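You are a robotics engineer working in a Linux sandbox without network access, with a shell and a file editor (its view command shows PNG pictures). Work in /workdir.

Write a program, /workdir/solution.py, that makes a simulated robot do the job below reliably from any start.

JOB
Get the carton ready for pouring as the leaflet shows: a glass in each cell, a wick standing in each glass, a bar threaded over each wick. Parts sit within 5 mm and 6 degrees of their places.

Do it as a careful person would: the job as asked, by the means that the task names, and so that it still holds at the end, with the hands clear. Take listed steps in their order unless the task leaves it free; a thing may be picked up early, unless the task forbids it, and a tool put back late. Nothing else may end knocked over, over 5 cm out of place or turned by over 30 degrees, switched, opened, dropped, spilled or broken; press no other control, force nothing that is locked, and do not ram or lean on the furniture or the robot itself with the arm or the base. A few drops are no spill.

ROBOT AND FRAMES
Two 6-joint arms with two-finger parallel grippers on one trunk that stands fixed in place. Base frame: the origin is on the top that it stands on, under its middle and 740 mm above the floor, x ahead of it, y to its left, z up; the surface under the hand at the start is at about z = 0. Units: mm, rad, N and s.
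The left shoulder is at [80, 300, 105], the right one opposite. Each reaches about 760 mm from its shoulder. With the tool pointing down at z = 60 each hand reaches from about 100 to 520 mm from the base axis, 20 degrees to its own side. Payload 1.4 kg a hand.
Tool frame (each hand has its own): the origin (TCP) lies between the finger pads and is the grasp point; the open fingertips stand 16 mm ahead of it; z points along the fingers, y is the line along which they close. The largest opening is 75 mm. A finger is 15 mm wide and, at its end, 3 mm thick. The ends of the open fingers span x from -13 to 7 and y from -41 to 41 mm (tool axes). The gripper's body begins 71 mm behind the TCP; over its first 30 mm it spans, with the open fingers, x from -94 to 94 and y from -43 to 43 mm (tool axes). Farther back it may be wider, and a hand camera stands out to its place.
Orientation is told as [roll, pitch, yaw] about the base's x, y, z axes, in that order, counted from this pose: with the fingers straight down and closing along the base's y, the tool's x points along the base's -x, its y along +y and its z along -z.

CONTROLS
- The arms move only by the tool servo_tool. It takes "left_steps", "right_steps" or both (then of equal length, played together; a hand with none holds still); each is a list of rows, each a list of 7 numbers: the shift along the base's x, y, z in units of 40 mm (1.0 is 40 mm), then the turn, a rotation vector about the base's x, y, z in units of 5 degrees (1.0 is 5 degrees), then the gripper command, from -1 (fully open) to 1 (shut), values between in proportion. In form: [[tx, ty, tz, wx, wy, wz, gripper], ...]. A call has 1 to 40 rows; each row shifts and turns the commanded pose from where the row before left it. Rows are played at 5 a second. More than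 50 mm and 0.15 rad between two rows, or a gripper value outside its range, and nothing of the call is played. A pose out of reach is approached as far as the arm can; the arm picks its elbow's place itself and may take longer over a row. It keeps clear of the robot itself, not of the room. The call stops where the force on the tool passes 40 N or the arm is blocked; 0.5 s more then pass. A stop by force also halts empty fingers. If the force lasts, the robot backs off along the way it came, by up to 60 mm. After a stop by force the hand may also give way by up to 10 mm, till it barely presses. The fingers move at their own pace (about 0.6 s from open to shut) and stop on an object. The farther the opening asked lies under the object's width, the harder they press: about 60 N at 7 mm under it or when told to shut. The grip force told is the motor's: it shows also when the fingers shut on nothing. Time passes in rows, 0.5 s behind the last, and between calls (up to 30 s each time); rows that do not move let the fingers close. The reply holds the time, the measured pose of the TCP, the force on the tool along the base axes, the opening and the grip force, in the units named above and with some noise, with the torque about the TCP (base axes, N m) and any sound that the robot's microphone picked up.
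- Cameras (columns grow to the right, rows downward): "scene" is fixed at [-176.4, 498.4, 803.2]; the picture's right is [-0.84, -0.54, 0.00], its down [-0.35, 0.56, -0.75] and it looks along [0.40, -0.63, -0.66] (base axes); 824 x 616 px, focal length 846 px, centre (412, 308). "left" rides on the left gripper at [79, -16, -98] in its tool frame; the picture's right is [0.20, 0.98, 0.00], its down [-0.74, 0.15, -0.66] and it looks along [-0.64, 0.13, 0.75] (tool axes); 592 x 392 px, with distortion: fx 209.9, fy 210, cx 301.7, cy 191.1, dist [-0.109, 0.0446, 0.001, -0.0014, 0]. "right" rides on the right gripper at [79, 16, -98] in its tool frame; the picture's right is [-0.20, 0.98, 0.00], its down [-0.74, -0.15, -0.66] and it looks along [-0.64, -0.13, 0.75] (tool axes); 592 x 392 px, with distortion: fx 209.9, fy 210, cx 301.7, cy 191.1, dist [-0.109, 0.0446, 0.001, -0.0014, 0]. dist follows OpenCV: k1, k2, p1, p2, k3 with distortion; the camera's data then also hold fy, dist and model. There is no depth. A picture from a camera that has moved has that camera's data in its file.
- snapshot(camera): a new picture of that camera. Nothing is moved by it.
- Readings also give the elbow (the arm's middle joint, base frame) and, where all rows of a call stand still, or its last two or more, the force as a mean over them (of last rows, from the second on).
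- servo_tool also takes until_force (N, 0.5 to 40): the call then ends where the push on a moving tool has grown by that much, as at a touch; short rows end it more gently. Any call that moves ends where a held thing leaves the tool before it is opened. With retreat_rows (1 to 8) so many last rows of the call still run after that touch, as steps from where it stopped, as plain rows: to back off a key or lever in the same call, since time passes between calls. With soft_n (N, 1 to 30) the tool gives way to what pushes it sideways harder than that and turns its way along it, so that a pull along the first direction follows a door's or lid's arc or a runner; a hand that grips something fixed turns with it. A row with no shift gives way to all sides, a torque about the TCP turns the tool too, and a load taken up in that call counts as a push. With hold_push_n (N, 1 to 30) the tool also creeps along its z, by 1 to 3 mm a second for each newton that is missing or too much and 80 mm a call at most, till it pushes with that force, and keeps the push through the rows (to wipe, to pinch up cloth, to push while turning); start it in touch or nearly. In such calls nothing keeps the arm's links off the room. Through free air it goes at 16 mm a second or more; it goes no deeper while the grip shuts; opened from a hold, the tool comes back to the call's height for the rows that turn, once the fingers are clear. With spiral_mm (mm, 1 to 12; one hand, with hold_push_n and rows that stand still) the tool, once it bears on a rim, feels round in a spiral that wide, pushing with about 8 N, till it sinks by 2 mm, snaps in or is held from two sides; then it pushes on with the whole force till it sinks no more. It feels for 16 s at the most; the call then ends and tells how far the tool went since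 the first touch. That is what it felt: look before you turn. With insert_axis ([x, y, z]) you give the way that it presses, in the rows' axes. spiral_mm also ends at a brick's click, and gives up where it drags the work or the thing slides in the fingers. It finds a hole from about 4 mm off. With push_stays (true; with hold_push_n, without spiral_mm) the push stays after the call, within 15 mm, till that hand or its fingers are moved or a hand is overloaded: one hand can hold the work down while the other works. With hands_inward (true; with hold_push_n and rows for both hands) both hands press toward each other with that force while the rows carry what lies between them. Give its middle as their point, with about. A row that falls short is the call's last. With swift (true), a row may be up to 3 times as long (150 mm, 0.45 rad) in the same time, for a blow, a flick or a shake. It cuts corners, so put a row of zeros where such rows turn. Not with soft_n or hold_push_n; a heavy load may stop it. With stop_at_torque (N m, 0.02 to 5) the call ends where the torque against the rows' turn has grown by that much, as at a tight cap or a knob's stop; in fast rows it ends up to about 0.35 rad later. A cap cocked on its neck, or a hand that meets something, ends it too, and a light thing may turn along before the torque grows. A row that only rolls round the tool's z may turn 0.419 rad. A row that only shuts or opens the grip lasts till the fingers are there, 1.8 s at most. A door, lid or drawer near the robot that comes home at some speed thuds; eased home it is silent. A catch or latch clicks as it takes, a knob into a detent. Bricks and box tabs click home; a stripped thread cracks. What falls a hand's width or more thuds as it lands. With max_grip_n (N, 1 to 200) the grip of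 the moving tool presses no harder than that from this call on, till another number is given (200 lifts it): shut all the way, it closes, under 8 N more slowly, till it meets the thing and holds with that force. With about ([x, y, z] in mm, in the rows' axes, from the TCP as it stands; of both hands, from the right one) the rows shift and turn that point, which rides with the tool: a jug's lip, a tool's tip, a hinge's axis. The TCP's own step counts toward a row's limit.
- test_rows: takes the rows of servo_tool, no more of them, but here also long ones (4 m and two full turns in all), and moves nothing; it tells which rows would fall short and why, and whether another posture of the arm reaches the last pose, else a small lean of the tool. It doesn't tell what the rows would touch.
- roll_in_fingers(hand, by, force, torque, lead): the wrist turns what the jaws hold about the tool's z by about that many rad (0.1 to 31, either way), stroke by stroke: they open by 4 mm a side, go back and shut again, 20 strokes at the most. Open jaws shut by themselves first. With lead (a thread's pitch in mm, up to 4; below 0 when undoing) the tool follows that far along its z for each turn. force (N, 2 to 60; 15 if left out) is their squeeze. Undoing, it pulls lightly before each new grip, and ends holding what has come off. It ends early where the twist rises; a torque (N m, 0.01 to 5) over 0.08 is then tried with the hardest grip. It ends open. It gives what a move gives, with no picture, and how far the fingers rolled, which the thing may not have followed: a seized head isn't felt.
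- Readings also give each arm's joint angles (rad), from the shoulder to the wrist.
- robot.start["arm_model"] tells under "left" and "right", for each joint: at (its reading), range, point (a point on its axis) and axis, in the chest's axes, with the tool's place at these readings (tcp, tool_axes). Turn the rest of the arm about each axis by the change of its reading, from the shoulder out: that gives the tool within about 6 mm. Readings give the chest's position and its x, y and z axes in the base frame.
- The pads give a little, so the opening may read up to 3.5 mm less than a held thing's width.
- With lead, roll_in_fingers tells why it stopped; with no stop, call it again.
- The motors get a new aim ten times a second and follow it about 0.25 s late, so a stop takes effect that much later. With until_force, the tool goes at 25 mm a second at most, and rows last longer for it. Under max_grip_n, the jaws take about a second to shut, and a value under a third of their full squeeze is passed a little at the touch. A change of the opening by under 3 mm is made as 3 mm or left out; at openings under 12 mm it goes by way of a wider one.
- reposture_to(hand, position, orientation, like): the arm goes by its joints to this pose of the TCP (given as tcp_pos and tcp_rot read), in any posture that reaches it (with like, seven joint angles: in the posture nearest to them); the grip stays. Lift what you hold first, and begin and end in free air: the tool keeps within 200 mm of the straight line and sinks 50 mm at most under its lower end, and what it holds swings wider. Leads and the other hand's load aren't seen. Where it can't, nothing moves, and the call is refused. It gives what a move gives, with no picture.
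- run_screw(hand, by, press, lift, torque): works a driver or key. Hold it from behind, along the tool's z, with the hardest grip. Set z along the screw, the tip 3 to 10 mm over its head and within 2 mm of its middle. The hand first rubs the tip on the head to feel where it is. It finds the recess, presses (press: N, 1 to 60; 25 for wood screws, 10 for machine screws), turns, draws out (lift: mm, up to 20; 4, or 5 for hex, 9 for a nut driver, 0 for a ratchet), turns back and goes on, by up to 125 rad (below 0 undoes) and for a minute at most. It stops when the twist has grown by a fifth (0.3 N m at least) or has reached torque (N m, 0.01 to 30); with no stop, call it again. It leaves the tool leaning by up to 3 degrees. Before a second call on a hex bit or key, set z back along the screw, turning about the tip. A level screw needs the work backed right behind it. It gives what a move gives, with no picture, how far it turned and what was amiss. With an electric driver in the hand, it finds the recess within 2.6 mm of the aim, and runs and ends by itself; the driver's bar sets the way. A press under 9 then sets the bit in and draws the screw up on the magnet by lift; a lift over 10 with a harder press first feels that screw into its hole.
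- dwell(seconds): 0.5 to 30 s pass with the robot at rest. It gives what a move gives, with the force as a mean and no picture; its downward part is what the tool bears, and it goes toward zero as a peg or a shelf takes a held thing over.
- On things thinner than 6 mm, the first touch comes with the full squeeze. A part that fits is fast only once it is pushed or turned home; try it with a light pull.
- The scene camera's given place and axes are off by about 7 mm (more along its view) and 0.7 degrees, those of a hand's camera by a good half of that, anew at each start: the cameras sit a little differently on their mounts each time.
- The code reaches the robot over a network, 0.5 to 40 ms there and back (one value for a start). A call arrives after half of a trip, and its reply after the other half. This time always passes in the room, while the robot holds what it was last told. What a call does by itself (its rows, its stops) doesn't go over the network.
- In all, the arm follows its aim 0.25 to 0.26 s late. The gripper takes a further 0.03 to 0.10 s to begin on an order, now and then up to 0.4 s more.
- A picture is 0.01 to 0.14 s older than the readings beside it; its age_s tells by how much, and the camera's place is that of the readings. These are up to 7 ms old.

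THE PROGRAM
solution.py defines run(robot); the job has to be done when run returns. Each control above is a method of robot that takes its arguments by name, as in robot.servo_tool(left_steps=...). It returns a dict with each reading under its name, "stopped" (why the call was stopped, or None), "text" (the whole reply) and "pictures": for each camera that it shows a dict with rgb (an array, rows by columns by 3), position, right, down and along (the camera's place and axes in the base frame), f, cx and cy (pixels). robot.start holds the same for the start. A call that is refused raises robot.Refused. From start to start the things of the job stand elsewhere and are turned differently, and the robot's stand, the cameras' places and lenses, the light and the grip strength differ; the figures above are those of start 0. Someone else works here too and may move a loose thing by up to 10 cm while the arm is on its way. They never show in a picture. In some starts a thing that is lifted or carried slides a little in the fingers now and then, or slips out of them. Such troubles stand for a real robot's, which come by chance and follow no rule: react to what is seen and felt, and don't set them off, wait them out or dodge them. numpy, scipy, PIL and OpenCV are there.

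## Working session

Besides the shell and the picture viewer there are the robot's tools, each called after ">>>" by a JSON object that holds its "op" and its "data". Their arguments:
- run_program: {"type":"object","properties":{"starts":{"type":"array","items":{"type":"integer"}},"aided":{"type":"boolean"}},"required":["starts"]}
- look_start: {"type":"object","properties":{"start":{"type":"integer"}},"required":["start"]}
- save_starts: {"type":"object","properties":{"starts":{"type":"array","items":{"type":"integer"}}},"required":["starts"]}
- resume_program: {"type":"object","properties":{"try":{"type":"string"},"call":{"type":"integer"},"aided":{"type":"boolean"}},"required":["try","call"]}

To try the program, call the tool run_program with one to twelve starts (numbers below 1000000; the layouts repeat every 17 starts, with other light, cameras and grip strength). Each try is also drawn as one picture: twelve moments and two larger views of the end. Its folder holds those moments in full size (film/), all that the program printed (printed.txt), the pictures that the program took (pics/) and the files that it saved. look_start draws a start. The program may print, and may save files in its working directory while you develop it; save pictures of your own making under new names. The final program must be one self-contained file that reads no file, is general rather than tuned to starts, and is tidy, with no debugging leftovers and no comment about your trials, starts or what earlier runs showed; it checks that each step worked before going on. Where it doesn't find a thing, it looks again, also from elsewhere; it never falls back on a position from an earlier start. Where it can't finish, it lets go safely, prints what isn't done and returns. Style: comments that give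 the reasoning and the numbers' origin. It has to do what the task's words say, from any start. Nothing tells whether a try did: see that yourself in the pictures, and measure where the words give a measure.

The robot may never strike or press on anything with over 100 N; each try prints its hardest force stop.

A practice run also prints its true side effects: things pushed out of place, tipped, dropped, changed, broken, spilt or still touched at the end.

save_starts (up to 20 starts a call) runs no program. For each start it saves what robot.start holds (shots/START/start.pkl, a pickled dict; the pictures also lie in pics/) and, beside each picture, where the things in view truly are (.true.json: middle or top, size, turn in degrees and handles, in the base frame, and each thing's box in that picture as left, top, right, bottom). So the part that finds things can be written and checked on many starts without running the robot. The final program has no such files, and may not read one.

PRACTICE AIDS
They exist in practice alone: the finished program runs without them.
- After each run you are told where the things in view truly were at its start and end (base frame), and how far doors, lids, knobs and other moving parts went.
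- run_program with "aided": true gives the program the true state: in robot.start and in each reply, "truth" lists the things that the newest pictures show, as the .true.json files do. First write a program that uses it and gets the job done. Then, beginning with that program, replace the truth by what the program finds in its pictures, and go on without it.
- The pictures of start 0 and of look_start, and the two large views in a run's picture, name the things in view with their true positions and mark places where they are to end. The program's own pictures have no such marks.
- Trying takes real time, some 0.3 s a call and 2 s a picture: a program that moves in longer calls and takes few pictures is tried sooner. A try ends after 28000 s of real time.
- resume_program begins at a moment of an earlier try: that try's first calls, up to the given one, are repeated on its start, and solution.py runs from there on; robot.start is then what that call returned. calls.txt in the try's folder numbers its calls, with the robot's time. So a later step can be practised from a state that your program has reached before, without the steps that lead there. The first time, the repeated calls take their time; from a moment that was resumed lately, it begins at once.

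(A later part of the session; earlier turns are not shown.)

```bash
cd /workdir && cat src/50_parts.py
```

```text
# ------------------------------------------------------------------------------------------------
# The loose parts.  A part's frame is at its middle, with z along a glass or wick and x along a bar.
# ------------------------------------------------------------------------------------------------

def evidence(views, channel, points, blank=0.1):
    """The mean of a channel at these points over the views that show them; near views count more.

    So many blank views are counted in; that holds down points which few views show.
    """
    total = weight = 0
    for view in views:
        pixels = view.project(points)
        counts = view.shows(pixels) * np.minimum(view.detail(points) / 0.7, 1) ** 3
        total, weight = total + counts * view.sample(channel, pixels), weight + counts
    return total / (weight + blank)


def ground(points):
    """The height of the board or the table under these points."""
    return BOARD_TOP * (np.abs(points[..., :2]) < BOARD.size[:2]).all(-1)


def over_carton(points):
    return (np.abs(points[..., :2]) < CARTON.size[:2]).all(-1)


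def headings(count, span=2 * np.pi):
    return turn(np.outer(np.arange(count) * span / count, Z))


def grips_on(spins, heights, tilts, pinches):
    """Frames of the tool in a part's frame, and a cost of each.

    The fingers close across the part's z axis at these heights, with the given point of the tool
    on that axis.  They point down that axis but for the tilt (degrees, away from the camera).
    The first of the pinches is the best one.
    """
    options = grid(spins, heights, np.radians(tilts), range(len(pinches)))
    tools = (spun(options[:, 0], np.outer(options[:, 1], Z)) @ frame_of(turn(np.outer(-options[:, 2], Y)) @ TOOL_DOWN)
             @ frame_of(place=-np.array(pinches, float)[options[:, 3].astype(int)]))
    return tools, 2 * np.abs(options[:, 2] - 0.1) + 4 * options[:, 3]


ALL_AROUND = range(-165, 166, 15)
# The middle and the two corners of the fingers' ends, for what lies flat on the board.
TIP_PINCHES = [(1, 0, 14), (5, 0, 14.2), (-3, 0, 14.2)]


class Part:
    """What the kinds of parts have in common.  Each kind gives its shape and looks:

    SHAPE    its solids, as (z of the middle, sizes, cone)
    HULL     points on its outside
    FOOT     the point on which it stands
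    TWINS    the turns after which it looks the same
    MARKS    (channel, points, weight): how it looks, for a search; the first points are its core
    RESTS    (turns, height of the middle): how it can lie on a level surface, the right way first
    STEP     the spacing of the search's grid
    APART    how near the middles of two of them can be
    SHARE    how much of its outline has to be found; a wrong place yields up to two thirds of that
    ROLL     how unsure its turn about its own axis is (the rim of a glass has eight petals)

    its place in a cell:

    LAYER    how many parts go in before it
    SEAT     the height of its foot there
    REACH    how far off along x it still counts as taking up the cell
    LIFT     how far above its seat it is clear of the cell and of what stands in it

    and how it is handled:

    OPENING  the fingers' gap for taking it; RELEASE that for which there is room in a cell, and
             NARROW the least that will do where it lies close to something
    GAPS     the least and most that the gap reads while it is held
    FORCE    the grip in N
    SWING    how far it may turn in the fingers, about the tool's axes
    """

    def __init__(self, frame):
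        self.frame = frame
        self.spread = self.resting(3, 0.1)          # how well that frame is known
        self.merit = 0                              # how well it fitted the views when it was found
        self.corrections = 0                        # how often it was set right in its cell
        self.moved = False                          # whether the last look found that it had moved
        self.makeshift = False                      # whether its grip only serves to set it down again

    def __str__(self):
        return type(self).__name__.lower()

    @property
    def place(self):
        return self.frame[:3, 3]

    @property
    def upright(self):
        return tilt_of(self.frame) < 0.6

    @property
    def core(self):
        return carried(self.frame, self.MARKS[0][1])

    @property
    def top(self):
        return carried(self.frame, self.HULL)[:, 2].max()

    @property
    def opening(self):
        return self.NARROW if self.makeshift else self.OPENING if self.cell is None else self.RELEASE

    def spins(self):
        """The turns about a round part's axis at which the fingers can close level."""
        if self.upright:
            return np.arange(24) * np.pi / 12
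        return np.arctan2(self.frame[2, 1], self.frame[2, 0]) + np.array([0, np.pi])

    def grips(self, slants):
        """Frames of the tool in the part's frame, and their costs.  For a makeshift, any from above will do."""
        if not self.makeshift:
            return self.usual_grips(slants)
        grips = self.odd_grips()
        downward = -(self.frame @ grips)[:, 2]
        grips = grips[(np.abs(downward[:, 1]) < 0.55) & (downward[:, 2] > 0.45)]
        downward = -(self.frame @ grips)[:, 2]
        return grips, 10 * np.abs(downward[:, 1]) + 4 * (1 - downward[:, 2]) + length(grips[:, :3, 3]) / 8

    def twin_near(self, frame):
        """The part's frame, turned as near to that one as it can be without a difference to the fingers."""
        twins = self.frame @ frame_of(self.TWINS if self.upright or len(self.RESTS) == 1 else headings(360))
        return twins[np.argmin(length(step_between(frame, twins)[:, 3:]))]

    @property
    def solids(self):
        return [Solid(self.frame @ frame_of(place=z * Z), *shape) for z, *shape in self.SHAPE]

    @classmethod
    def score(cls, views, frames, blank=0.1):
        """How much the views look as if such a part had each of these frames; 1 at best."""
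        return np.concatenate([
            sum(weight * evidence(views, channel, carried(chunk, points), blank).mean(-1)
                for channel, points, weight in cls.MARKS)
            for chunk in np.array_split(frames, len(frames) // 2000 + 1)])

    @classmethod
    def levels(cls, spots):
        """The height at which a part rests over each of these spots."""
        return np.where(over_carton(spots), cls.SEAT, ground(spots))

    @classmethod
    def home(cls, cell):
        return np.array([0, cell, cls.SEAT + cls.RESTS[0][1]])

    @property
    def cell(self):
        """The cell (its y) that the part takes up, well placed or not; None if it is elsewhere."""
        cell = min(CELLS, key=lambda y: abs(y - self.place[1]))
        inside = (np.abs(self.place - self.home(cell)) < (self.REACH, 28, 22)).all()
        return cell if inside else None

    @property
    def askew(self):
        return length(turn_vector(self.frame[:3, :3] @ self.TWINS)).min()

    @property
    def fault(self):
        """How far the part is from its place, in multiples of the 5 mm and 6 degrees allowed."""
        if self.cell is None:
            return np.inf
        return max(length(self.place - self.home(self.cell)) / 5, self.askew / np.radians(6))

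    @classmethod
    def likely(cls, views, middles, known, blank=0.1):
        """Those of these places that look like such a part and are not taken, the most alike first."""
        core = evidence(views, cls.MARKS[0][0], middles, blank)
        middles = middles[np.argsort(-core)[:(core > 0.4 / (1 + blank / 3)).sum()]]
        for part in known:
            if isinstance(part, cls):
                middles = middles[length(middles[:, None] - part.core).min(1) > cls.APART / 2]
                middles = middles[length(middles - part.place) > cls.APART]
        return middles

    @classmethod
    def level_frames(cls, views, spots, known):
        """Likely frames of a part that rests on the level surface at one of these spots, and their scores."""
        frames = []
        for turns, height in cls.RESTS:
            middles = cls.likely(views, spots + np.outer(cls.levels(spots) + height, Z), known)
            frames.append(frame_of(turns, middles[:2000, None]).reshape(-1, 4, 4))
        frames = np.concatenate(frames)
        return frames, cls.score(views, frames)

    @classmethod
    def propped_frames(cls, views, spots, known):
        """Likely frames of a part that lies any way over these spots, bred from random ones, and their scores.

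        A single view fits a part anywhere along its line of sight, so two blank ones are counted in.
        The known parts of this kind are masked, or the brood would gather on them.
        """
        views = [copy.copy(view) for view in views]
        for view in views:
            view.covered = view.covered.copy()
            for part in known:
                if isinstance(part, cls) and view.shows(view.project(part.core)).any():
                    view.cover(carried(part.frame, part.HULL), 1)
        middles = cls.likely(views, (spots + np.arange(4, 110, cls.STEP)[:, None, None] * Z).reshape(-1, 3), known, 2)
        chance, count = np.random.default_rng(0), min(60000, 20 * len(middles))
        frames = frame_of(turn(chance.normal(size=(count, 3)) * 2),
                          middles[(chance.random(count) ** 3 * len(middles)).astype(int)])
        for size in (8, 6, 4, 3, 2):
            frames = frames[np.argsort(-cls.score(views, frames, 2))]
            # Only the best of each 10 mm cube breeds, so that one false spot does not take over.
            firsts = np.unique(np.round(frames[:, :3, 3] / 10), axis=0, return_index=True)[1]
            parents = np.repeat(frames[np.sort(firsts)[:300]], 50, 0)
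            steps = chance.normal(size=(len(parents), 6)) * chance.random((len(parents), 1))
            frames = stepped(parents, steps * np.repeat([size, size / 40], 3))
        return frames, 1.6 * cls.score(views, frames, 2)

    @classmethod
    def search(cls, views, spots, solids, known, count, dropped):
        """Up to `count` parts of this kind besides the known ones; a dropped one may be propped up."""
        found, solids = [], solids + [solid for part in known for solid in part.solids]
        for propped in [False] + [True] * dropped:
            frames, scores = (cls.propped_frames if propped else cls.level_frames)(views, spots, known)
            tries = 0
            while tries < 8 + 4 * count and scores.max(initial=0) > 0.25:
                part = cls(frames[np.argmax(scores)])
                alike = frames[:, :3, 2] @ part.frame[:3, 2] > 0.8
                scores[alike & (length(frames[:, :3, 3] - part.place) < 3 * cls.STEP)] = 0
                if any(map(part.overlaps, known)):
                    continue
                tries, free = tries + 1, propped * spread_of(3, 0.08)
                part.polish(views, part.resting(cls.STEP, 0.15) + free)
                if (not part.fit(views, part.resting(3, 0.1) + free, solids)
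                        or len(part.best_views(views, solids)) <= propped
                        or any(map(part.overlaps, known)) or (propped and not part.borne(solids))):
                    continue
                # A free pose can bend to anything, so it has to be clearly the better one.
                part.merit -= 0.1 * propped
                rivals = [other for other in found if part.overlaps(other)]
                if all(part.merit > other.merit for other in rivals):
                    found = [other for other in found if other not in rivals] + [part]
                scores[alike & (length(frames[:, :3, 3] - part.place) < cls.APART)] = 0
        found = [part for part in found if part.merit > 0.35 * cls.SHARE]
        return sorted(found, key=lambda part: -part.merit)[:count]

    def borne(self, solids):
        """Whether a free pose is credible: it touches something, but is not inside it."""
        points = np.concatenate([carried(self.frame, self.HULL), self.core])
        hard = min(solid.distance(points).min() for solid in [TABLE, BOARD] + solids if solid is not CARTON)
        touch = min(solid.distance(points).min() for solid in [CARTON] + RAILS + STOPS)
        return hard > -3 and min(hard, touch) < 4

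    def overlaps(self, other):
        near = length(self.core[:, None] - other.core).min(1) < self.APART / 2 + 2
        return type(other) is type(self) and near.mean() > 0.3

    def resting(self, shift, spin):
        """The covariance of this part's step if it only slides and turns on what bears it."""
        roll = spread_of(0, (0, 0, self.ROLL), self.frame[:3, :3])
        return spread_of((shift, shift, 0.15), (0.003, 0.003, spin)) + roll

    def polish(self, views, spread):
        near = sorted(views, key=lambda view: -view.detail(self.place) * view.shows(view.project(self.place)))
        self.frame = stepped(self.frame, climb(lambda steps: 150 * self.score(near[:5], stepped(self.frame, steps)),
                                               spread, count=200))

    def outline(self, views, solids, frame, reach):
        return [view.measure(edges.placed(frame), reach, solids) for view in views
                for edges in self.edges(carried(inverse(frame), view.eye[None])[0])]

    def best_views(self, views, solids):
        showing = [view for view in views if self.shown(view, solids) > 0.3]
        return sorted(showing, key=lambda view: -view.detail(self.place))[:6]

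    def fit(self, views, spread, solids):
        """Fits the part's outline to those of these views that show it well; tells if it is there."""
        best = self.best_views(views, solids)
        if not best:
            return False
        fit = self.refit(best, solids, spread, (4, 3, 2, 2))
        self.frame, self.spread = fit.frame, fit.spread + self.resting(0.3, 0.01)
        self.merit = fit.merit * self.score(views, self.frame[None])[0]
        return fit.share > self.SHARE and fit.count >= 12

    def refit(self, views, solids, spread, reaches=(2, 2, 2), step=np.zeros(6)):
        return Fit(lambda frame, reach: self.outline(views, solids, frame, reach), self.frame, spread, reaches,
                   stepped(self.frame, step))

    def track(self, views, slack, solids, blur=0.3):
        """Updates the part from these views, and tells if it is there.

        Either it has stayed as it was, or it has moved by a step with the covariance `slack`.  An
        outline easily snaps to the wrong edges, so a move is sought from many starts, and is
        believed only if it explains clearly more.
        """
        fit, prior, self.moved = self.refit(views, solids, self.spread), self.spread, False
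        if fit.merit < 0.75:
            steps = np.random.default_rng(0).multivariate_normal(np.zeros(6), slack, 20, method="eigh")
            best = max((self.refit(views, solids, prior + slack, (6, 4, 2, 2), step)
                        for step in [np.zeros(6), *steps, *-steps]), key=lambda fit: fit.merit)
            # By chance, as on a glint, up to 7 more points are found; a true slide gains over 20.
            if best.merit - fit.merit > max(0.1, 8 / min(fit.size, best.size)):
                fit, prior, self.moved = best, prior + slack, True
        if fit.share < 0.8 * self.SHARE or fit.count < 10:
            return False
        # Even a perfect fit is off by `blur` mm.  Along a single line of sight only the part's size
        # tells, which is good to 0.7 % of the distance.
        sight = np.concatenate([0.007 * (self.place - views[0].eye), [0, 0, 0]]) / len(views)
        gain = prior @ np.linalg.inv(prior + fit.scatter + spread_of(blur, 0.006) + np.outer(sight, sight))
        self.frame = stepped(self.frame, gain @ step_between(self.frame, fit.unbiased))
        self.spread = prior - gain @ prior
        return True

    def shown(self, view, solids):
        """What share of the part this view has in plain sight, near enough to tell."""
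        points = self.core
        seen = view.shows(view.project(points)) & (view.detail(points) > 0.44)
        for solid in solids:
            seen &= ~solid.hides(view.eye, points)
        return seen.mean()


def rim_points(angle):
    """The middle of the rim: eight petals, triangulated from some hundred pictures to 0.1 mm."""
    petal = np.abs(np.cos(4 * angle))
    radius = 22.66 + 2.91 * petal
    return np.stack([radius * np.cos(angle), radius * np.sin(angle), 27.5 + 2.8 * petal], -1)


class Glass(Part):
    SHAPE = [(0, (30, 19.7, 26), True, 3), (-27, (3, 19.7, 20.3), True)]
    HULL = np.concatenate([ring(19.7, -30, 8), ring(23, 0, 8), ring(26, 30, 12)])
    ANGLES = (np.arange(48) + 0.5) * np.pi / 24
    RIM = Edges(rim_points(ANGLES), rim_points(ANGLES + 0.01) - rim_points(ANGLES - 0.01), Z, "blue", ridge=True)
    MARKS = [("glass", np.concatenate([ring(14, 24, 6), ring(10, 0, 3), ring(8, -20, 3)]), 0.5),
             ("rim", RIM.points[::2], 0.8)]
    # On its side a glass lies on its wall, which flares by 6 degrees.
    RESTS = [(headings(3, np.pi / 4), 30), (headings(24) @ turn(np.radians(84) * Y), 21.5)]
    STEP, APART, ROLL, SHARE = 5, 36, 0.3, 0.35
    GAPS, OPENING, RELEASE, NARROW, FORCE = (40, 56), 75, 64, 62, 25
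    SWING = (0.04, 0.09, 0.06)
    LAYER, SEAT, REACH, LIFT = 0, CELL_FLOOR, 24, 48
    FOOT, TWINS = -30 * Z, headings(8)

    def edges(self, eye):
        """The rim's bright line; and as that may be faint, the outline of the teal body."""
        near, rim, rise = unit(eye * [1, 1, 0]), self.RIM, unit(eye - 29 * Z)[2]
        # Seen from its foot, through all its length, the glass bends its own outline by up to 6 mm.
        bent = 15 * max(-0.6 - rise, 0)
        # The teal ends 0.6 mm beyond that half of the rim which stands out against the ground.
        outward = np.sign(rise) * unit(np.cross(rim.along, eye - rim.points))
        brim = Edges(rim.points + 0.6 * outward, rim.along, -outward, "teal", soft=0.6 + bent)
        edges = [brim.only(np.sign(rise) * rim.points @ near < -5)] + [rim] * int(rise > 0.1)
        if rise < 0.65:
            # It fades out just inside the bulging wall, 2 mm sooner against wood, and 3 mm over the foot.
            waist = 21.2 if ground(self.place) else 19.2
            side, z = np.cross(Z, near), np.linspace(-22, 22, 8)
            walls = [np.outer(z, Z) + np.outer(waist + 0.14 * z - 0.0012 * z * z, s * side) for s in (-1, 1)]
            parts = [Edges(wall, np.gradient(wall, axis=0), -wall, "teal", soft=2.5 + bent) for wall in walls]
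            angles = np.linspace(-0.8, 0.8, 5)
            outward = np.sign(eye[2] + 27) * (np.outer(np.cos(angles), near) + np.outer(np.sin(angles), side))
            edges.append(Edges.join(parts + [Edges(16 * outward - 27 * Z, np.cross(Z, outward), Z)]))
        return edges

    def usual_grips(self, slants):
        if self.upright:
            return grips_on(self.spins(), [21], [-15, -5, 5, 15, 25], [(-3, 0, 0)])
        return grips_on(self.spins(), [12, 19], slants, [(-3, 0, 0), (-3, 0, 4)])

    def odd_grips(self):
        return grips_on(np.radians(range(0, 360, 15)), [-18, 0, 19], ALL_AROUND, [(-3, 0, 0), (-1, 0, 7)])[0]


class Wick(Part):
    SHAPE = [(-44, (2, 10, 10), True), (0, (46, 1.5, 1.5), True)]
    HULL = np.concatenate([ring(10, -46, 8), np.outer(np.linspace(-30, 46, 8), Z)])
    ROD = np.outer(np.linspace(-36, 43, 12), Z)
    MARKS = [("wick", ROD, 0.8), ("paper", ring(6, -45, 4), 0.2),
             ("wick", np.concatenate([ring(8, z, 4) for z in (-15, 10, 35)] + [np.outer([52, 56, 60], Z)]), -0.5)]
    # On its side a wick rests on the edge of its tab and on its tip.
    RESTS = [(headings(1), 46), (headings(90) @ turn(np.radians(95.5) * Y), 5.7)]
    STEP, APART, ROLL, SHARE = 2.5, 12, 0, 0.62
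    GAPS, OPENING, RELEASE, NARROW, FORCE = (0.4, 4), 36, 26, 14, 12
    SWING = (0.01, 0.09, 0.01)
    LAYER, SEAT, REACH, LIFT = 1, CELL_FLOOR + 7, 24, 70
    FOOT, TWINS = -46 * Z, headings(24)

    @property
    def askew(self):
        return tilt_of(self.frame)

    def edges(self, eye):
        side, tab = unit(np.cross(Z, eye) + 1e-9), ring(1, 0, 28)
        flanks = [Edges.line(s * side - 36 * Z, s * side + 46 * Z, -s * side, 5, channel="pale")
                  for s in (-1, 1)]
        tip = Edges(np.outer([-0.2, -0.1, 0.1, 0.2], side) + 46.4 * Z, side, -Z, "pale")
        brim = 9.75 * tab - 45.05 * Z, np.cross(Z, tab), -tab
        if tilt_of(self.frame) < 0.4:
            return [Edges.join(flanks + [tip, Edges(*brim, "pale")])]
        # The tab is a mirror.  Unless it faces the lamps, it may be of any shade, even the board's.
        return [Edges.join(flanks + [tip]), Edges(*brim, "colour", soft=0.1)]

    def usual_grips(self, slants):
        if self.upright:
            return grips_on(self.spins(), [35], [-5, 5, 15, 25], [(-2, 0, 6)])
        return grips_on(self.spins(), [-20, -5, 10], slants, [(2, 0, 12), (0, 0, 13.5)])

    def odd_grips(self):
        spins = np.radians(range(0, 360, 10))
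        return grips_on(spins, range(-32, 41, 12), ALL_AROUND, [(2, 0, 12), (5, 0, 14.2)])[0]


class Bar(Part):
    SHAPE = [(0, (45, 12, 3), False)]
    HULL = grid(np.linspace(-45, 45, 7), [-12, 12], [-3, 3])
    MARKS = [("bar", grid([-38, -24, -10, 10, 24, 38], [-8, 8], [3]), 1),
             ("bar", np.vstack([grid([-40, -15, 0, 15, 40], [-18, 18], [3]), grid([-51, 51], [-6, 6], [3])]), -0.8)]
    RESTS = [(headings(18, np.pi), 3)]
    STEP, APART, ROLL, SHARE = 4, 20, 0, 0.64
    GAPS, OPENING, RELEASE, NARROW, FORCE = (20, 27), 46, 31, 31, 18
    SWING = (0.02, 0.09, 0.02)
    LAYER, SEAT, REACH, LIFT = 2, CELL_FLOOR + 60, 45, 55
    FOOT, TWINS = -3 * Z, headings(2)
    CORNERS = [(45, -6.5), (45, 6.5), (39.5, 12), (-39.5, 12), (-45, 6.5), (-45, -6.5), (-39.5, -12), (39.5, -12)]
    TOP = Edges.loop(np.column_stack([CORNERS, [3] * 8]), 1, 2.5, trim=1.5, channel="colour")
    HOLE = Edges(ring(3.9, 3, 16), np.cross(Z, ring(1, 0, 16)), ring(1, 0, 16), "light")

    @classmethod
    def levels(cls, spots):
        between = (np.abs(spots[:, 0]) < 114) & (np.abs(spots[:, 1] + 295) < 30)
        return np.where(between, RAIL_TOP, super().levels(spots))

    @classmethod
    def propped_frames(cls, views, spots, known):
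        frames, scores = super().propped_frames(views, spots, known)
        # Both faces are alike, and the one that the cameras have seen is the upper one.
        return np.where(frames[:, 2:3, 2:3] < 0, frames @ frame_of(turn(np.pi * X), 6 * Z), frames), scores

    def edges(self, eye):
        if eye[2] < 0:
            return [edges.placed(frame_of(turn(np.pi * X))) for edges in self.edges(eye * [1, -1, -1])]
        # Where the side faces the camera, the top's bright face ends at a 0.6 mm bevel.
        facing = ((self.TOP.points - eye) * self.TOP.high).sum(1) / abs(eye[2])
        inset = 0.6 * np.clip(0.3 + facing / 0.4, 0, 1) * (facing > -0.02)
        top = Edges(self.TOP.points + inset[:, None] * self.TOP.high, self.TOP.along, self.TOP.high, "colour")
        lower = Edges(self.TOP.points + 0.3 * self.TOP.high - 5.6 * Z, self.TOP.along, self.TOP.high, "colour")
        # The hole's far wall is as bright as the top, so only its near half shows.
        hole = self.HOLE.only(self.HOLE.high @ unit(eye * [1, 1, 0]) > -0.1)
        return [Edges.join([top, lower.only(facing > 0.3)]), hole]

    def usual_grips(self, slants):
        return grips_on([0, np.pi], [0], [-5, 5, 15, 25], [(-1, 0, 7.5)] + TIP_PINCHES)

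    def odd_grips(self):
        spins = np.radians([-12, 0, 12, 168, 180, 192])
        grips = grips_on(spins, range(-36, 37, 12), ALL_AROUND, [(0, 0, 10)] + TIP_PINCHES)[0]
        return frame_of(turn(np.pi / 2 * Y)) @ grips


KINDS = [Glass, Wick, Bar]


def find_leaflet(views):
    """The leaflet as a solid: a 420 x 297 mm sheet that leans back by 27 degrees, behind the carton."""
    lean = frame_of(turn(np.radians(27) * Y))
    inside, outside = (np.concatenate([grid([0], [-210 - out, 210 + out], np.linspace(15, 120, 8)),
                                       grid([0], np.linspace(-200, 200, 12), [2 - out])]) for out in (-5, 5))

    def score(frames):
        return sum(sign * evidence(views, "paper", carried(frames @ lean, points)).mean(-1)
                   for sign, points in ((1, inside), (-1, outside)))

    spots = grid(np.arange(150, 280, 4), np.arange(-120, 121, 4), [0])
    frame = frame_of(place=spots[np.argmax(score(frame_of(place=spots)))])
    spread = spread_of((4, 4, 0.01), (1e-4, 1e-4, 0.04))
    frame = stepped(frame, climb(lambda steps: 200 * score(stepped(frame, steps)), spread))
    return Solid(frame @ lean @ frame_of(place=(60, 0, 110)), (63, 212, 190))
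```

```bash
cd /workdir && cat src/60_room.py
```

```text
# ------------------------------------------------------------------------------------------------
# The room: what stands where, and how to move and look about in it
# ------------------------------------------------------------------------------------------------

TRAVEL_MARGIN = 15.0        # the tool strays up to 8 mm from a path at travelling pace
REACH_MARGIN = 0.04         # rad that each joint keeps from its ends, for the friction's lead
WORK_AREA = (-260, -450), (300, 560)


class Room:
    def __init__(self, robot):
        self.robot = robot
        self.arms = [Arm(robot, side) for side in ("left", "right")]
        self.scene, base = self.seek_board()
        for arm in self.arms:
            arm.linkage.given_base = base
        self.parts = []
        self.chance = np.random.default_rng(0)
        # Until the hands have looked: wherever the leaflet may stand, and a layer higher than the wicks.
        self.leaflet = Solid(frame_of(turn(np.radians(27) * Y), (235, 0, 60)), (63, 290, 230))
        self.unseen = [Solid.between((-600, -900, 0), (600, 900, 125))]

    def seek_board(self):
        """Like find_board; as the hands may hide the board, they are lifted for another look."""
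        picture = self.robot.start["pictures"]["scene"]
        for _ in range(4):
            if found := find_board(picture, [solid for arm in self.arms for solid in arm.solids]):
                return found
            for arm in self.arms:
                arm.follow([arm.joints - 0.2 * SHOULDER], 20)
            picture = self.robot.snapshot(camera="scene")["pictures"]["scene"]
        raise Trouble("the scene camera does not show the work board")

    def blinds(self, but=None):
        """What hides things from the cameras."""
        return [CARTON] + [solid for part in self.parts if part is not but for solid in part.solids]

    def obstacles(self, arm, but=(), alone=False):
        other, = (each for each in self.arms if each is not arm)
        # The controller ends a move when the hand is some 20 mm from the arm's own foot.
        body = [arm.column(20 + arm.berth), arm.post(0, 100, 54 + arm.berth / 2), arm.post(0, 700, 32 + arm.berth / 2)]
        parts = [solid for part in self.parts if part not in (*but, arm.held) for solid in part.solids]
        return ([TABLE, BOARD, CARTON, self.leaflet] + WALLS + STOPS + RAILS + body + parts + self.unseen
                + ([other.column()] if alone else other.solids))

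    @staticmethod
    def clearance(arm, joints, gap, solids, load=None):
        """How far the arm stays from the solids at these readings; load: points in the tool's frame."""
        centres, radii = arm.body(joints, gap)
        if load is not None:
            centres = np.concatenate([centres, carried(arm.linkage.true_chain(joints)[0], load)], -2)
            radii = np.concatenate([radii, np.zeros(load.shape[-2])])
        return np.min([(solid.distance(centres) - radii).min(-1) for solid in solids], 0)

    def travel(self, arm, goal):
        """Takes the arm to these readings by the cheapest of some hundred ways that is clear.

        A way rises by the shoulder, crosses by a point in between, and comes down again.  With a
        load it is kept low and beside other things, in case the load should fall.
        """
        solids, ends = self.obstacles(arm), np.array([arm.joints, goal])
        load = carried(arm.hold, arm.held.HULL) if arm.held else None
        tools, points, axes = arm.linkage.true_chain(ends)
        rise = arm.linkage.effects(points, axes, tools[:, :3, 3])[:, 2, 1]
        chance, count = np.random.default_rng(0), 400
        lifts = np.maximum(chance.uniform(60, 300, (count, 1)) - tools[:, 2, 3], 0) * (chance.random((count, 2)) < 0.8)
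        upper = ends + (lifts / rise)[..., None] * SHOULDER
        stray = chance.normal(size=(count, 6)) * [0.2, 0.25, 0.3, 0.2, 0, 0] * chance.random((count, 1)) ** 2 * 2
        share = chance.uniform(0.2, 0.8, (count, 1))
        between = share * upper[:, 0] + (1 - share) * upper[:, 1] + stray
        knots = np.stack([0 * between + ends[0], upper[:, 0], between, upper[:, 1], 0 * between + ends[1]], 1)
        knots[0] = np.linspace(*ends, 5)
        knots[:, 1:-1] = np.clip(knots[:, 1:-1], *(arm.linkage.limits + [[REACH_MARGIN], [-REACH_MARGIN]]))

        def points_of(ways, each):
            shares = np.arange(1, each + 1)[:, None] / each
            dense = ways[..., :-1, None, :] + shares * np.diff(ways, axis=-2)[..., None, :]
            dense = np.concatenate([ways[..., :1, :], dense.reshape(ways.shape[:-2] + (-1, 6))], -2)
            frames = arm.linkage.true_chain(dense)[0]
            steps = np.maximum(length(np.diff(frames[..., :3, 3], axis=-2)), 100 * length(np.diff(dense, axis=-2)))
            return dense, frames, steps

        _, frames, steps = points_of(knots, 4)
        price = np.ones(steps.shape)
        if arm.held:
            middles = (frames[:, 1:] @ arm.hold)[..., :3, 3]
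            below = np.min([solid.distance(middles * [1, 1, 0] + 28 * Z) for solid in self.blinds(arm.held)], 0)
            price += middles[..., 2] / 100 + 3 * np.exp(-np.maximum(below, 0) / 25)
        at_ends = self.clearance(arm, ends, arm.gap, solids, load)
        ways = knots[np.argsort((price * steps).sum(1))]
        for (margin, slope, pace), way in itertools.product(((TRAVEL_MARGIN, 0.2, 28), (7, 0.03, 10)), ways):
            for each in (4, 24):
                dense, _, steps = points_of(way, each)
                gone = np.concatenate([[0], np.cumsum(steps)])
                # The ends may be tighter than the margin; the way has to get clear of them soon.
                needed = np.minimum(at_ends[0] + slope * gone, at_ends[1] + slope * (gone[-1] - gone)) - 1.5
                if (self.clearance(arm, dense, arm.gap, solids, load) < np.minimum(needed, margin)).any():
                    break
            else:
                return arm.follow(way[1:], 0.7 * pace if arm.held else pace)
        raise Trouble(f"there is no clear way for the {arm.side} arm")

    def park(self, arm):
        """Draws the hand back and up, to its own side."""
        outward = 1 if arm.side == "left" else -1
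        tool = (arm.linkage.base @ spun(0.35 * outward, arm.linkage.points[0] * [1, 1, 0])
                @ frame_of(turn(-0.6 * Y) @ TOOL_DOWN, (250, 0, 210)))
        joints = arm.linkage.solve(tool)[0]
        if np.abs(joints - arm.joints).max() > 0.1:
            self.travel(arm, joints)

    def make_room_for(self, arm):
        for other in self.arms:
            if other is not arm:
                self.park(other)

    def look(self, arm):
        view = arm.snapshot()
        if arm.held:
            arm.held.frame = arm.tool @ arm.hold
        arm.locate(view, self.blinds())
        return view

    def overview(self, arm):
        """A new view from the scene camera, with the arms masked but for this one's load."""
        view = View(self.robot.snapshot(camera="scene")["pictures"]["scene"], self.scene.frame)
        arm.cover_hand(view, arm.tool, arm.gap)
        for each in self.arms:
            for solid in each.solids[:3 if each is arm else None]:
                view.cover(solid.corners, 0)
        for centre, radius in zip(*arm.body(arm.joints, arm.gap)):
            if radius:
                view.cover(centre[None], int(radius * view.detail(centre)))
        view.balance(self.scene.grey)
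        locate_camera(view, spread_of(2, 0.002), self.blinds())
        return view

    def viewpoints(self, arm, points, count):
        """Readings from which the hand's camera sees these points best, and how well (0 to 1) it does."""
        # The tool's bearing and distance from the arm's foot, its height, and its roll.
        options = grid(np.radians(range(-80, 81, 10)), [190, 260, 330, 400], [165], np.radians(range(-100, 101, 40)))
        # A second look is taken from other places than the first.
        options += self.chance.uniform(-1, 1, options.shape) * [0.08, 30, 0, 0.3]
        tools = (arm.linkage.base @ spun(options[:, 0], arm.linkage.points[0] * [1, 1, 0])
                 @ frame_of(turn(-0.3 * Y), options[:, [1, 0, 2]] * [1, 0, 1])
                 @ spun(options[:, 3]) @ frame_of(TOOL_DOWN))
        # Beyond the table's part that the job takes up, anything may stand.
        tools = tools[(np.abs(tools[:, 1, 3] - 60) < 480)]
        joints, room = arm.linkage.solve(tools)
        joints, tools = joints[room > REACH_MARGIN], tools[room > REACH_MARGIN]
        clear = self.clearance(arm, joints, WIDEST, self.obstacles(arm)) > TRAVEL_MARGIN
        joints, cameras = joints[clear], tools[clear] @ arm.linkage.mount
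        local = carried(inverse(cameras), points)
        worth = arm.lens.shows(arm.lens.pixels(local), 15) * np.minimum(240 / length(local), 1) ** 2
        for solid in self.blinds() + [self.leaflet]:
            if solid.distance(points).min() > 0:
                worth *= [1 - 0.8 * solid.hides(camera[:3, 3], points) for camera in cameras]
        # A view counts only if enough of the board's edges are in it to locate it.
        edges = carried(inverse(cameras), BOLD_EDGES.points)
        worth *= np.minimum((arm.lens.shows(arm.lens.pixels(edges)) & (length(edges) < 450)).sum(1) / 120, 1)[:, None]
        wanted, chosen = np.ones(len(points)), []
        while len(chosen) < count and worth.any():
            best = np.argmax(worth @ wanted)
            chosen.append(joints[best])
            wanted *= 1 - 0.75 * worth[best]
            # Views from near one place tell the same.
            worth *= np.minimum(length(cameras[:, :3, 3] - cameras[best, :3, 3]) / 110, 1)[:, None]
        return chosen, 1 - wanted.mean()

    def tour(self, arm, stops):
        """Looks from each of these readings, going to the nearest one next."""
        self.make_room_for(arm)
        arm.open_to(WIDEST)
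        views = []
        while stops:
            nearest = np.argmin(length((stops - arm.joints) * [2, 1, 1, 1, 1, 0.6]))
            self.travel(arm, stops.pop(nearest))
            views.append(self.look(arm))
        return views

    def survey(self):
        """Each hand looks over its side of the table; that also calibrates the arms."""
        spots = grid(np.arange(-220, 261, 30), np.arange(-400, 501, 30), [30])
        spots = spots[self.leaflet.distance(spots) > 0]
        views = []
        for arm in self.arms:
            near = spots[(length(spots - arm.shoulder) < 500) & (length(spots - arm.shoulder) > 130)]
            for _ in range(3):
                own = self.tour(arm, self.viewpoints(arm, near, 8)[0])
                if own and arm.calibrate(own, self.blinds()):
                    break
            else:
                raise Trouble(f"the {arm.side} hand's pictures do not agree with the board")
            views += [view for view in own if view.located]
        return views + [self.overview(arm)]

    def explore(self):
        views = self.survey()
        self.leaflet = find_leaflet(views)
        self.seek(views, *WORK_AREA)

    def look_over(self, points, count):
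        """Views of these points, by the hand that can see them best."""
        arm, (stops, _) = max(((arm, self.viewpoints(arm, points, count)) for arm in self.arms if not arm.held),
                              key=lambda option: option[1][1])
        return self.tour(arm, stops) + [self.overview(arm)]

    def take_stock(self, middle, radius):
        """Looks round a place, measures the parts in sight anew, and seeks those that are missing."""
        spots = middle * [1, 1, 0] + grid(*[np.linspace(-1, 1, 7) * each for each in radius], [45])
        views = self.look_over(spots[self.leaflet.distance(spots) > 0], 4)
        known, area = list(self.parts), (middle[:2] - 170, middle[:2] + 170)
        # What is missing is sought first, as it may hide the others.
        self.seek(views, *area, dropped=True)
        gone = [part for part in known if not self.check(part, views)]
        if gone:
            self.parts = [part for part in self.parts if part not in gone]
            self.seek(views, *area, dropped=True)
        if len(self.parts) < 12:
            self.seek(views + self.survey(), *WORK_AREA)

    def check(self, part, views):
        """Measures a part anew if two of the views are near enough; tells if it may still be there."""
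        blinds = self.blinds(part)
        # At 0.65 px a mm the hand's camera is 320 mm away.
        near = [view for view in part.best_views(views, blinds) if view.detail(part.place) > 0.65]
        if len(near) < 2:
            return True
        part.spread = part.spread + part.resting(2, 0.06) + spread_of(0.3, 0.01)
        return part.track(near, part.resting(3, 0.1) + (part.cell is not None) * spread_of(2, 0.08), blinds)

    def seek(self, views, low, high, dropped=False):
        """Adds those of the missing parts that these views show between two corners."""
        self.unseen = []
        for kind in KINDS:
            missing = 4 - sum(isinstance(part, kind) for part in self.parts)
            if missing:
                spots = grid(np.arange(low[0], high[0], kind.STEP), np.arange(low[1], high[1], kind.STEP), [0])
                spots = spots[self.leaflet.distance(spots + 20 * Z) > 0]
                self.parts += kind.search(views, spots, [CARTON, self.leaflet], self.parts, missing, dropped)
```

```bash
cd /workdir && cat src/70_job.py
```

```text
# ------------------------------------------------------------------------------------------------
# The job
# ------------------------------------------------------------------------------------------------

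# Angles (degrees) between the fingers and the axis of a part that lies on its side.  Beyond the
# righting ones the hand would meet the board, either in taking the part or in standing it up.
RIGHTING_SLANTS = [-50, -42, -35, 40, 50, 60]
EASY_SLANTS = [-42, 50]
ALL_SLANTS = [sign * slant for sign in (-1, 1) for slant in range(60, 131, 10)]

# Shares of the tolerance.  A resting part is measured to about 1 mm, a fifth of it, so one beyond
# PASSABLE may be out of place.  One beyond GOOD is set right too, while nothing lies on it.
GOOD, PASSABLE = 0.55, 0.8


class Job(Room):
    def __init__(self, robot):
        super().__init__(robot)
        self.busy = None        # the arm at work and its part, till that is seen where it was put
        self.lost_at = np.zeros(3)
        self.failed = []        # the tool's frames at which taking a part has not worked

    # Planning

    def rate(self, arm, tools, lifts, pivots, gap, solids):
        """The cost of working at each of these tool frames: infinite if the arm cannot, or not safely."""
        costs = np.full(len(tools), np.inf)
        low, room = arm.linkage.solve(tools)
        able = np.flatnonzero(room > REACH_MARGIN)
        if len(able):
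            high, room_above = arm.linkage.solve(arm.raised(tools, lifts, pivots)[able], low[able])
            room = np.minimum(room[able], room_above)
            ground_room = self.clearance(arm, low[able], gap, solids[:2])
            clear = np.min([self.clearance(arm, joints, gap, solids[2:])
                            for joints in (low[able], (low[able] + high) / 2, high)], 0)
            # Dear are joints near their ends, a tight fit, and a wrist that is bent sideways.
            cost = 4 * np.exp(-room / 0.12) + 12 * np.exp(-clear / 4) + np.abs(low[able, 4] - np.pi / 2)
            costs[able] = np.where((room > REACH_MARGIN) & (clear > 1.5) & (ground_room > 0.3), cost, np.inf)
        return costs

    @staticmethod
    def hover_height(part, tools):
        """How far above these frames the fingertips are 15 mm clear of the part's top."""
        return part.top + 15 + FINGER_Z[-1] - tools[..., 2, 3]

    def in_the_way(self, arm, part, in_cell, alone=False):
        """The obstacles at work on a part.  Under a bar the fingertips dip into the glass, with 5 mm to spare."""
        spared = [other for other in self.parts if in_cell and isinstance(part, Bar) and isinstance(other, Glass)]
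        return self.obstacles(arm, [part] + [other for other in spared if other.cell is not None], alone)

    def cell_goals(self, part, cell):
        """The frames for a part in a cell: amid the cell's middle and what is already there."""
        below = [other for other in self.stack(cell) if other.LAYER < part.LAYER]
        place = np.mean([part.home(cell)] + [other.place for other in below], 0)
        for wick in (other for other in below if isinstance(other, Wick)):
            # A bar's hole clears the wick by 2.8 mm; half of that is kept.
            aside = (place - wick.place) * [1, 1, 0]
            place = wick.place + unit(aside) * min(length(aside), 1.4)
        return frame_of(part.TWINS, [*place[:2], part.home(cell)[2]])

    def spare_goals(self, part, pose, height):
        """Frames on free spots of the board, with this rotation but any heading, and their prices.

        Those are cheapest from which the arm that is nearest the carton works well.
        """
        shoulder = min((arm.shoulder for arm in self.arms), key=length)
        spots = grid(np.arange(-105, 106, 35), np.arange(-330, 331, 30), [BOARD_TOP + height])
        free = np.min([solid.distance(spots) for solid in self.blinds(part) + RAILS + [self.leaflet]], 0)
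        prices = 6 * np.exp(-free / 30) + np.abs(length(spots - shoulder) - 330) / 60 + length(spots - part.place) / 100
        prices[free < 20 + length(part.HULL @ pose[:2].T).max()] = np.inf
        best, turns = np.argsort(prices)[:30], headings(24) @ pose
        return frame_of(turns, spots[best, None]).reshape(-1, 4, 4), np.repeat(prices[best], len(turns))

    def destinations(self, part):
        """Where the part may go, best first: frames, their prices, and the lift to come down from."""
        if part.fault < 2.5 and part.corrections and not self.unwanted(part) and not part.makeshift:
            goals = self.cell_goals(part, part.cell)
            yield goals[[np.argmin(length(step_between(part.frame, goals)[:, 3:]))]], np.zeros(1), 0
        free = [cell for cell in CELLS
                if [type(other) for other in self.stack(cell) if other is not part] == KINDS[:part.LAYER]]
        if free and self.next_kind(part) is type(part) and part.upright and not part.makeshift:
            goals = np.concatenate([self.cell_goals(part, cell) for cell in free])
            yield goals, np.zeros(len(goals)), part.LIFT
        yield *self.spare_goals(part, np.eye(3), -part.FOOT[2]), 25
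        if not part.upright and len(part.RESTS) > 1:
            # No grip that stands it up can be had here, so it is laid, same side up, where one can.
            (pose, *_), height = part.RESTS[1]
            goals, prices = self.spare_goals(part, pose @ turn((np.pi - part.spins()[0]) * Z), height)
            grips, costs = part.usual_grips(EASY_SLANTS)
            tools = (goals[:, None] @ grips[costs < 4]).reshape(-1, 4, 4)
            costs = [self.rate(arm, tools, 45, tools[:, :3, 3], part.OPENING, self.obstacles(arm, [part], True))
                     for arm in self.arms]
            yield goals, prices + np.min(costs, 0).reshape(len(goals), -1).min(1), 25
        # The last resort is to set it down as it hangs, or just over the board, and see how it settles.
        for drop in (0, 8):
            yield *self.spare_goals(part, part.frame[:3, :3], drop - (part.HULL @ part.frame[2, :3]).min()), 25

    def plan(self, part, goals, prices, lift):
        """The cheapest way to bring the part to one of the goals: cost, arm and grip."""
        goals, prices, best = goals[np.isfinite(prices)], prices[np.isfinite(prices)], (np.inf, None, None)
        if not len(goals):
            return best
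        placed = type(part)(goals[0])
        grips, grip_costs = part.grips(RIGHTING_SLANTS if placed.upright else ALL_SLANTS)
        tools = part.frame @ grips
        # A grip like one that has failed is dear, and after three times it is given up.
        alike = np.repeat([25, 0.4], 3)
        failures = sum(np.exp(-length(step_between(tools, tool) / alike) ** 2) for tool in self.failed)
        grip_costs = grip_costs + np.where(failures < 2.5, 6 * failures, np.inf)
        for arm in self.arms:
            solids = self.in_the_way(arm, part, part.cell is not None, alone=True)
            solids += part.solids * part.makeshift
            hovers = self.hover_height(part, tools)
            costs = grip_costs + self.rate(arm, tools, hovers, tools[:, :3, 3], part.opening, solids)
            if part.cell is None:
                # The hand's camera should see the part while the fingers are set to it.
                eyes = (tools @ arm.linkage.mount)[:, :3, 3]
                costs += 8 * np.any([solid.hides(part.place, eyes) for solid in self.blinds(part)], 0)
            order = np.argsort(costs)[:min(np.isfinite(costs).sum(), 120)]
            solids = self.in_the_way(arm, part, placed.cell is not None, alone=True)
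            # Some thousand pairs of grip and goal are rated at a time, till the rest cannot do better.
            for some in np.array_split(order, len(order) * len(goals) // 3000 + 1):
                if len(some) and costs[some[0]] + prices.min() + 2 < best[0]:
                    ends = (goals[:, None] @ grips[some]).reshape(-1, 4, 4)
                    pivots = np.repeat(carried(goals, part.FOOT[None])[:, 0], len(some), 0)
                    totals = (self.rate(arm, ends, lift, pivots, part.RELEASE, solids).reshape(len(goals), -1)
                              + costs[some] + prices[:, None]).min(0)
                    best = min(best, (totals.min(), arm, grips[some[np.argmin(totals)]]), key=lambda plan: plan[0])
        return best

    # Handling

    def see_held(self, arm):
        """Looks, and measures the held part in the fingers.

        The views are all alike, so each is weighed against the same earlier knowledge: how the
        part lay when it was gripped, or when it was last seen to have slid.
        """
        # The hand's camera looks along the plane in which things slide, so alone it cannot tell how far.
        views, part = [self.look(arm), self.overview(arm)], arm.held
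        tool, blinds = views[0].tool, self.blinds(part)
        if not arm.holds(part):
            raise Trouble(f"the {part} has left the fingers")
        both = np.kron(np.eye(2), tool[:3, :3])
        part.frame, part.spread = tool @ arm.anchor[0], both @ arm.anchor[1] @ both.T
        slide = spread_of((4, 0.7, 4), part.SWING, tool[:3, :3], part.place - tool[:3, 3])
        seen = part.track(views, slide, blinds, 0.15) or part.track(views, 5 * slide, blinds, 0.15)
        arm.hold = inverse(tool) @ part.frame
        if seen and part.moved:
            arm.anchor = arm.hold, both.T @ part.spread @ both
        part.spread = spread_of(0.6, 0.01) + part.spread
        if not seen and not part.makeshift:
            part.makeshift = True
            raise Trouble(f"the {part} is not seen in the fingers")

    def see_resting(self, arm, part, slack, under=()):
        """Looks, and measures a part that stands free, and those under it."""
        views = [self.look(arm)]
        for each in (part, *under):
            if not each.track(views, slack, self.blinds(each)):
                raise Trouble(f"the {each} is not where it should be")

    def approach(self, arm, part, tool, limits, point=np.zeros(3)):
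        """Settles the tool on a frame that the last look has changed, unless the hand would meet something there."""
        joints = np.array([arm.joints, arm.linkage.solve(tool, arm.joints)[0]])
        here, there = self.clearance(arm, joints, arm.gap, self.in_the_way(arm, part, True))
        # The arm's balls are padded, and the fingertips land about 1 mm off in any case.
        if there < min(here, 0) - 1.5:
            raise Trouble(f"there is no room for the hand at the {part}")
        arm.settle(tool, limits, point)
        # In free air it comes to rest within 3 mm and 0.035 rad.
        if arm.miss(tool, (4, 5, 0.08), point)[1] > 1:
            arm.halt(f"is held up at the {part}")

    def pick(self, arm, part, grip, lift):
        self.busy, planned = (arm, part), part.frame
        self.make_room_for(arm)
        arm.open_to(part.opening)
        tool = planned @ grip
        hover = self.hover_height(part, tool)
        self.failed.append(tool)
        self.travel(arm, arm.linkage.solve(arm.raised(tool, hover, tool[:3, 3]))[0])
        # The fingertips stop 4 mm over the part till they are true, and then go down beside it.
        for above, limits in ((hover - 11, (1.5, 2.5, 0.05)), (0, (1.5, 1, 0.04))):
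            self.see_resting(arm, part, part.resting(3, 0.1))
            tool = part.twin_near(planned) @ grip
            self.approach(arm, part, arm.raised(tool, above, tool[:3, 3]), limits)
        self.see_resting(arm, part, part.resting(3, 0.1))
        # Closing, the fingers bring the part to their middle.
        hold = inverse(arm.tool) @ part.frame
        hold[1, 3] = 0
        arm.open_to(0, max_grip_n=part.FORCE)
        if not arm.holds(part):
            raise Trouble(f"the fingers missed the {part}")
        self.failed.pop()
        arm.held, arm.hold, arm.anchor = part, hold, (hold, spread_of((0.6, 0.8, 0.5), (0.03, 0.015, 0.04)))
        # With the slanted grip on a lying part, the carton would hide it from the hand's camera.
        part.makeshift |= not part.upright
        if part.cell is None:
            arm.glide(arm.raised(arm.tool, 25, carried(arm.tool @ hold, part.FOOT[None])[0]))
        elif lift:
            self.lift_out(arm)
        self.see_held(arm)

    def lift_out(self, arm):
        """Lifts the held part straight out of its cell, or off its wick, in short watched steps."""
        part = arm.held
        start, foot = part.frame, carried(part.frame, part.FOOT[None])[0]
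        rest = part.SEAT + part.LIFT - foot[2]
        for height in np.linspace(0, rest, max(int(rest / 15) + 2, 0))[1:]:
            self.steer(arm, arm.raised(start, height, foot), (1.5, 3, 0.05), 1)

    def steer(self, arm, target, limits, tries=3):
        """Brings the held part to a frame, till a picture shows its foot within the limits; tells if one did."""
        for attempt in range(tries + 1):
            self.see_held(arm)
            tool, foot = target @ inverse(arm.hold), carried(arm.hold, arm.held.FOOT[None])[0]
            close = arm.miss(tool, limits, foot)[1] < 1.3
            if close or attempt == tries:
                return close
            self.approach(arm, arm.held, tool, limits, foot)

    def put(self, arm):
        part = arm.held
        for goals, prices, lift in self.destinations(part):
            tools, feet = goals @ inverse(arm.hold), carried(goals, part.FOOT[None])[:, 0]
            in_cell = type(part)(goals[0]).cell is not None
            solids = self.in_the_way(arm, part, in_cell)
            costs = self.rate(arm, tools, lift, feet, part.RELEASE, solids) + prices
            if np.isfinite(costs.min()):
                break
        else:
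            raise Trouble(f"the {part} cannot be put down as it is held")
        best = np.argmin(costs)
        goal, foot = goals[best], feet[best]
        if lift:
            if over_carton(part.place):
                self.lift_out(arm)
            self.travel(arm, arm.linkage.solve(arm.raised(tools[best], lift, foot))[0])
            self.see_held(arm)
            tool = (goal @ inverse(arm.hold))[None]
            if part.moved and np.isinf(self.rate(arm, tool, lift, foot[None], part.RELEASE, solids)):
                raise Trouble(f"the {part} has slid too far to go there")
            if in_cell and isinstance(part, Bar):
                self.thread(arm, goal, foot)
            else:
                self.steer(arm, arm.raised(goal, lift - 8, foot), (2, 3, 0.05), 2)
        self.land(arm, goal, foot)
        arm.open_to(part.RELEASE)
        arm.held = None
        part.frame = stepped(goal, step_between(goal, part.frame) * [1, 1, 0, 0, 0, 1])
        part.spread, part.makeshift = part.resting(1, 0.03), False
        if tilt_of(goal) > 0.001:
            # It may roll or topple now, so it is sought afresh.
            return self.recover()
        self.withdraw(arm)
        # A bar is threaded if its wick still stands, and so sticks out of the hole.
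        under = self.stack(part.cell)[1:2] if in_cell and isinstance(part, Bar) else []
        self.see_resting(arm, part, part.resting(2, 0.1) + spread_of(1, 0.05), under)
        self.busy = None

    def thread(self, arm, goal, foot):
        """Sets the hole of the held bar 5 mm over the wick's tip, and lowers it till the tip is through."""
        wick = self.stack(Bar(goal).cell)[1]
        tip = carried(wick.frame, -wick.FOOT[None])[0]
        over = shifted(arm.raised(goal, tip[2] + 5 - foot[2], foot), (tip - foot) * [1, 1, 0])
        if not self.steer(arm, over, (0.5, 2, 0.04), 6) and not self.steer(arm, over, (1, 2.5, 0.06), 3):
            raise Trouble("the bar's hole does not come to rest over the wick")
        arm.lower(tip[2] - 10, carried(arm.hold, Bar.FOOT[None])[0])
        self.steer(arm, arm.raised(goal, tip[2] - 10 - foot[2], foot), (1.5, 4, 0.06), 1)
        arm.lower(foot[2] + 12, carried(arm.hold, Bar.FOOT[None])[0])

    def land(self, arm, goal, foot):
        """Sets the held part true 2.5 mm over its goal, where nothing drags on it, and then down."""
        part = arm.held
        # Going down, the shoulder's arc draws the foot in a little.
        way = foot - arm.shoulder
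        over = shifted(arm.raised(goal, 2.5, foot), -2.5 * way[2] * way * [1, 1, 0] / (way[:2] @ way[:2]))
        for _ in range(3):
            self.steer(arm, over, (0.8, 1.2, 0.025))
            arm.lower(foot[2] - 0.3, carried(arm.hold, part.FOOT[None])[0])
            if self.steer(arm, goal, (1.2, 1.2, 0.035), 0):
                return

    def withdraw(self, arm, least=0):
        """Lifts the fingers 15 mm clear of whatever is between or beside them, and of the given height."""
        tool = arm.tool
        tops = [part.top for part in self.parts if length((part.place - tool[:3, 3])[:2]) < 45]
        height = max([least] + tops) + 15 + FINGER_Z[-1] - tool[2, 3]
        if height > 3:
            arm.glide(arm.raised(tool, height, tool[:3, 3]))

    # The order of work

    def stack(self, cell):
        """The parts in a cell, from the bottom up."""
        return sorted((part for part in self.parts if part.cell == cell), key=lambda part: (part.LAYER, part.place[2]))

    def unwanted(self, part):
        """Whether a part in a cell has to come out: it is not the next in its stack, or lies on one that must."""
        stack = self.stack(part.cell)
        below = stack[:stack.index(part)]
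        return [type(other) for other in below] != KINDS[:part.LAYER] or any(other.fault > PASSABLE for other in below)

    def settled(self, kind, cell, but=None):
        """Whether a part of this kind is well placed in the cell."""
        return any(isinstance(part, kind) and part is not but and part.fault < PASSABLE and not self.unwanted(part)
                   for part in self.stack(cell))

    def next_kind(self, held=None):
        """The first kind that is not yet in every cell."""
        return next((kind for kind in KINDS if not all(self.settled(kind, cell, held) for cell in CELLS)), None)

    def next_parts(self):
        """The parts of which one is to be moved next.  The easy ones come first; that makes room for the rest."""
        for cell in CELLS:
            for part in self.stack(cell)[-1:]:
                if self.unwanted(part) or part.fault > (GOOD if part.corrections < 2 else PASSABLE):
                    part.corrections += 1
                    return [part]
        shoulder = min((arm.shoulder for arm in self.arms), key=length)
        loose = [part for part in self.parts if type(part) is self.next_kind() and part.cell is None]
        return sorted(loose, key=lambda part: (sum(length(tool[:3, 3] - part.place) < 45 for tool in self.failed),
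                                               not part.upright, length(part.place - shoulder)))

    def take_next(self, parts):
        for makeshift, part in itertools.product((False, True), parts):
            part.makeshift = makeshift
            for goals, prices, lift in self.destinations(part):
                cost, arm, grip = self.plan(part, goals, prices, lift)
                if np.isfinite(cost):
                    return self.pick(arm, part, grip, lift and part.LIFT)
        # It may have been measured wrongly, so it is sought afresh.
        self.busy, self.failed = (self.arms[0], parts[0]), []
        raise Trouble(f"no arm can take the {parts[0]}")

    def recover(self):
        """Finds out how things stand after a step has failed."""
        arm, part = self.busy
        if arm.held:
            arm.play_rows([arm.joints + arm.lead.mean(0)] * 3)
            if arm.holds(part):
                return self.see_held(arm)
            arm.held = None
            part.frame = arm.tool @ arm.hold
        self.busy = None
        self.parts.remove(part)
        self.lost_at = part.place
        # Till the part is found again, it may stand anywhere near.
        self.unseen = [Solid(frame_of(place=part.place * [1, 1, 0]), (110, 130, 130), True)]
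        arm.open_to(max(part.RELEASE, arm.gap))
        self.withdraw(arm, 115)
        self.take_stock(part.place, (90, 90))

    def work(self):
        """Takes one step after the other till the job is done, or till too many have failed."""
        checked, troubles, looks, shaken = Glass, 0, 0, False
        # Without a hitch it takes 28 steps.
        for _ in range(120):
            try:
                if shaken and self.busy:
                    # A lost part may lie in the way, so the work goes on without it only after two more looks.
                    looks = 0
                    self.recover()
                elif self.busy:
                    self.put(self.busy[0])
                elif not self.parts:
                    troubles += 4
                    self.explore()
                elif self.next_kind() is not checked:
                    # One kind is seen to be right in every cell before the next is begun.
                    self.take_stock(np.zeros(3), (15, 93))
                    checked = self.next_kind()
                elif (len(self.parts) == 12 or looks >= 2) and (parts := self.next_parts()):
                    self.take_next(parts)
                elif checked is None:
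                    return
                else:
                    troubles, looks = troubles + 3, looks + 1
                    self.take_stock(self.lost_at + self.chance.uniform(-60, 60, 3), (90, 90))
                shaken = False
            except Trouble as trouble:
                print("A step failed:", trouble)
                troubles, shaken = troubles + (1 if self.busy else 4), True
            if troubles > 35:
                raise Trouble("too many steps have failed")

    def finish(self):
        """Lets go of what is still held, takes the hands away, and tells what is left undone."""
        for arm in self.arms:
            if arm.held:
                with contextlib.suppress(Trouble):
                    self.put(arm)
            if arm.held:
                # It is lowered till it touches something, so that it does not fall.
                height = carried(arm.tool @ arm.hold, arm.held.HULL)[:, 2].min()
                with contextlib.suppress(Trouble):
                    arm.send([[0, 0, -max(height, 0) / 40 / 30, 0, 0, 0, arm.grip]] * 30, until_force=8)
                with contextlib.suppress(Trouble):
                    arm.held = None
                    arm.open_to(arm.gap + 14)
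        for arm in self.arms:
            with contextlib.suppress(Trouble):
                self.withdraw(arm)
                self.park(arm)
        for number, cell in enumerate(CELLS, 1):
            lacking = [kind.__name__.lower() for kind in KINDS if not self.settled(kind, cell)]
            if lacking:
                print(f"Not done: cell {number} from the rack has no well placed {', '.join(lacking)}.")
        if self.next_kind() is None:
            print("The carton is ready.")


def run(robot):
    job = None
    try:
        job = Job(robot)
        job.work()
    except Exception as trouble:
        # Whatever has gone wrong, the hands still have to let go and get clear.
        print("Giving up:", trouble)
    if job:
        job.finish()
    else:
        print("Not done: nothing has been moved.")
```

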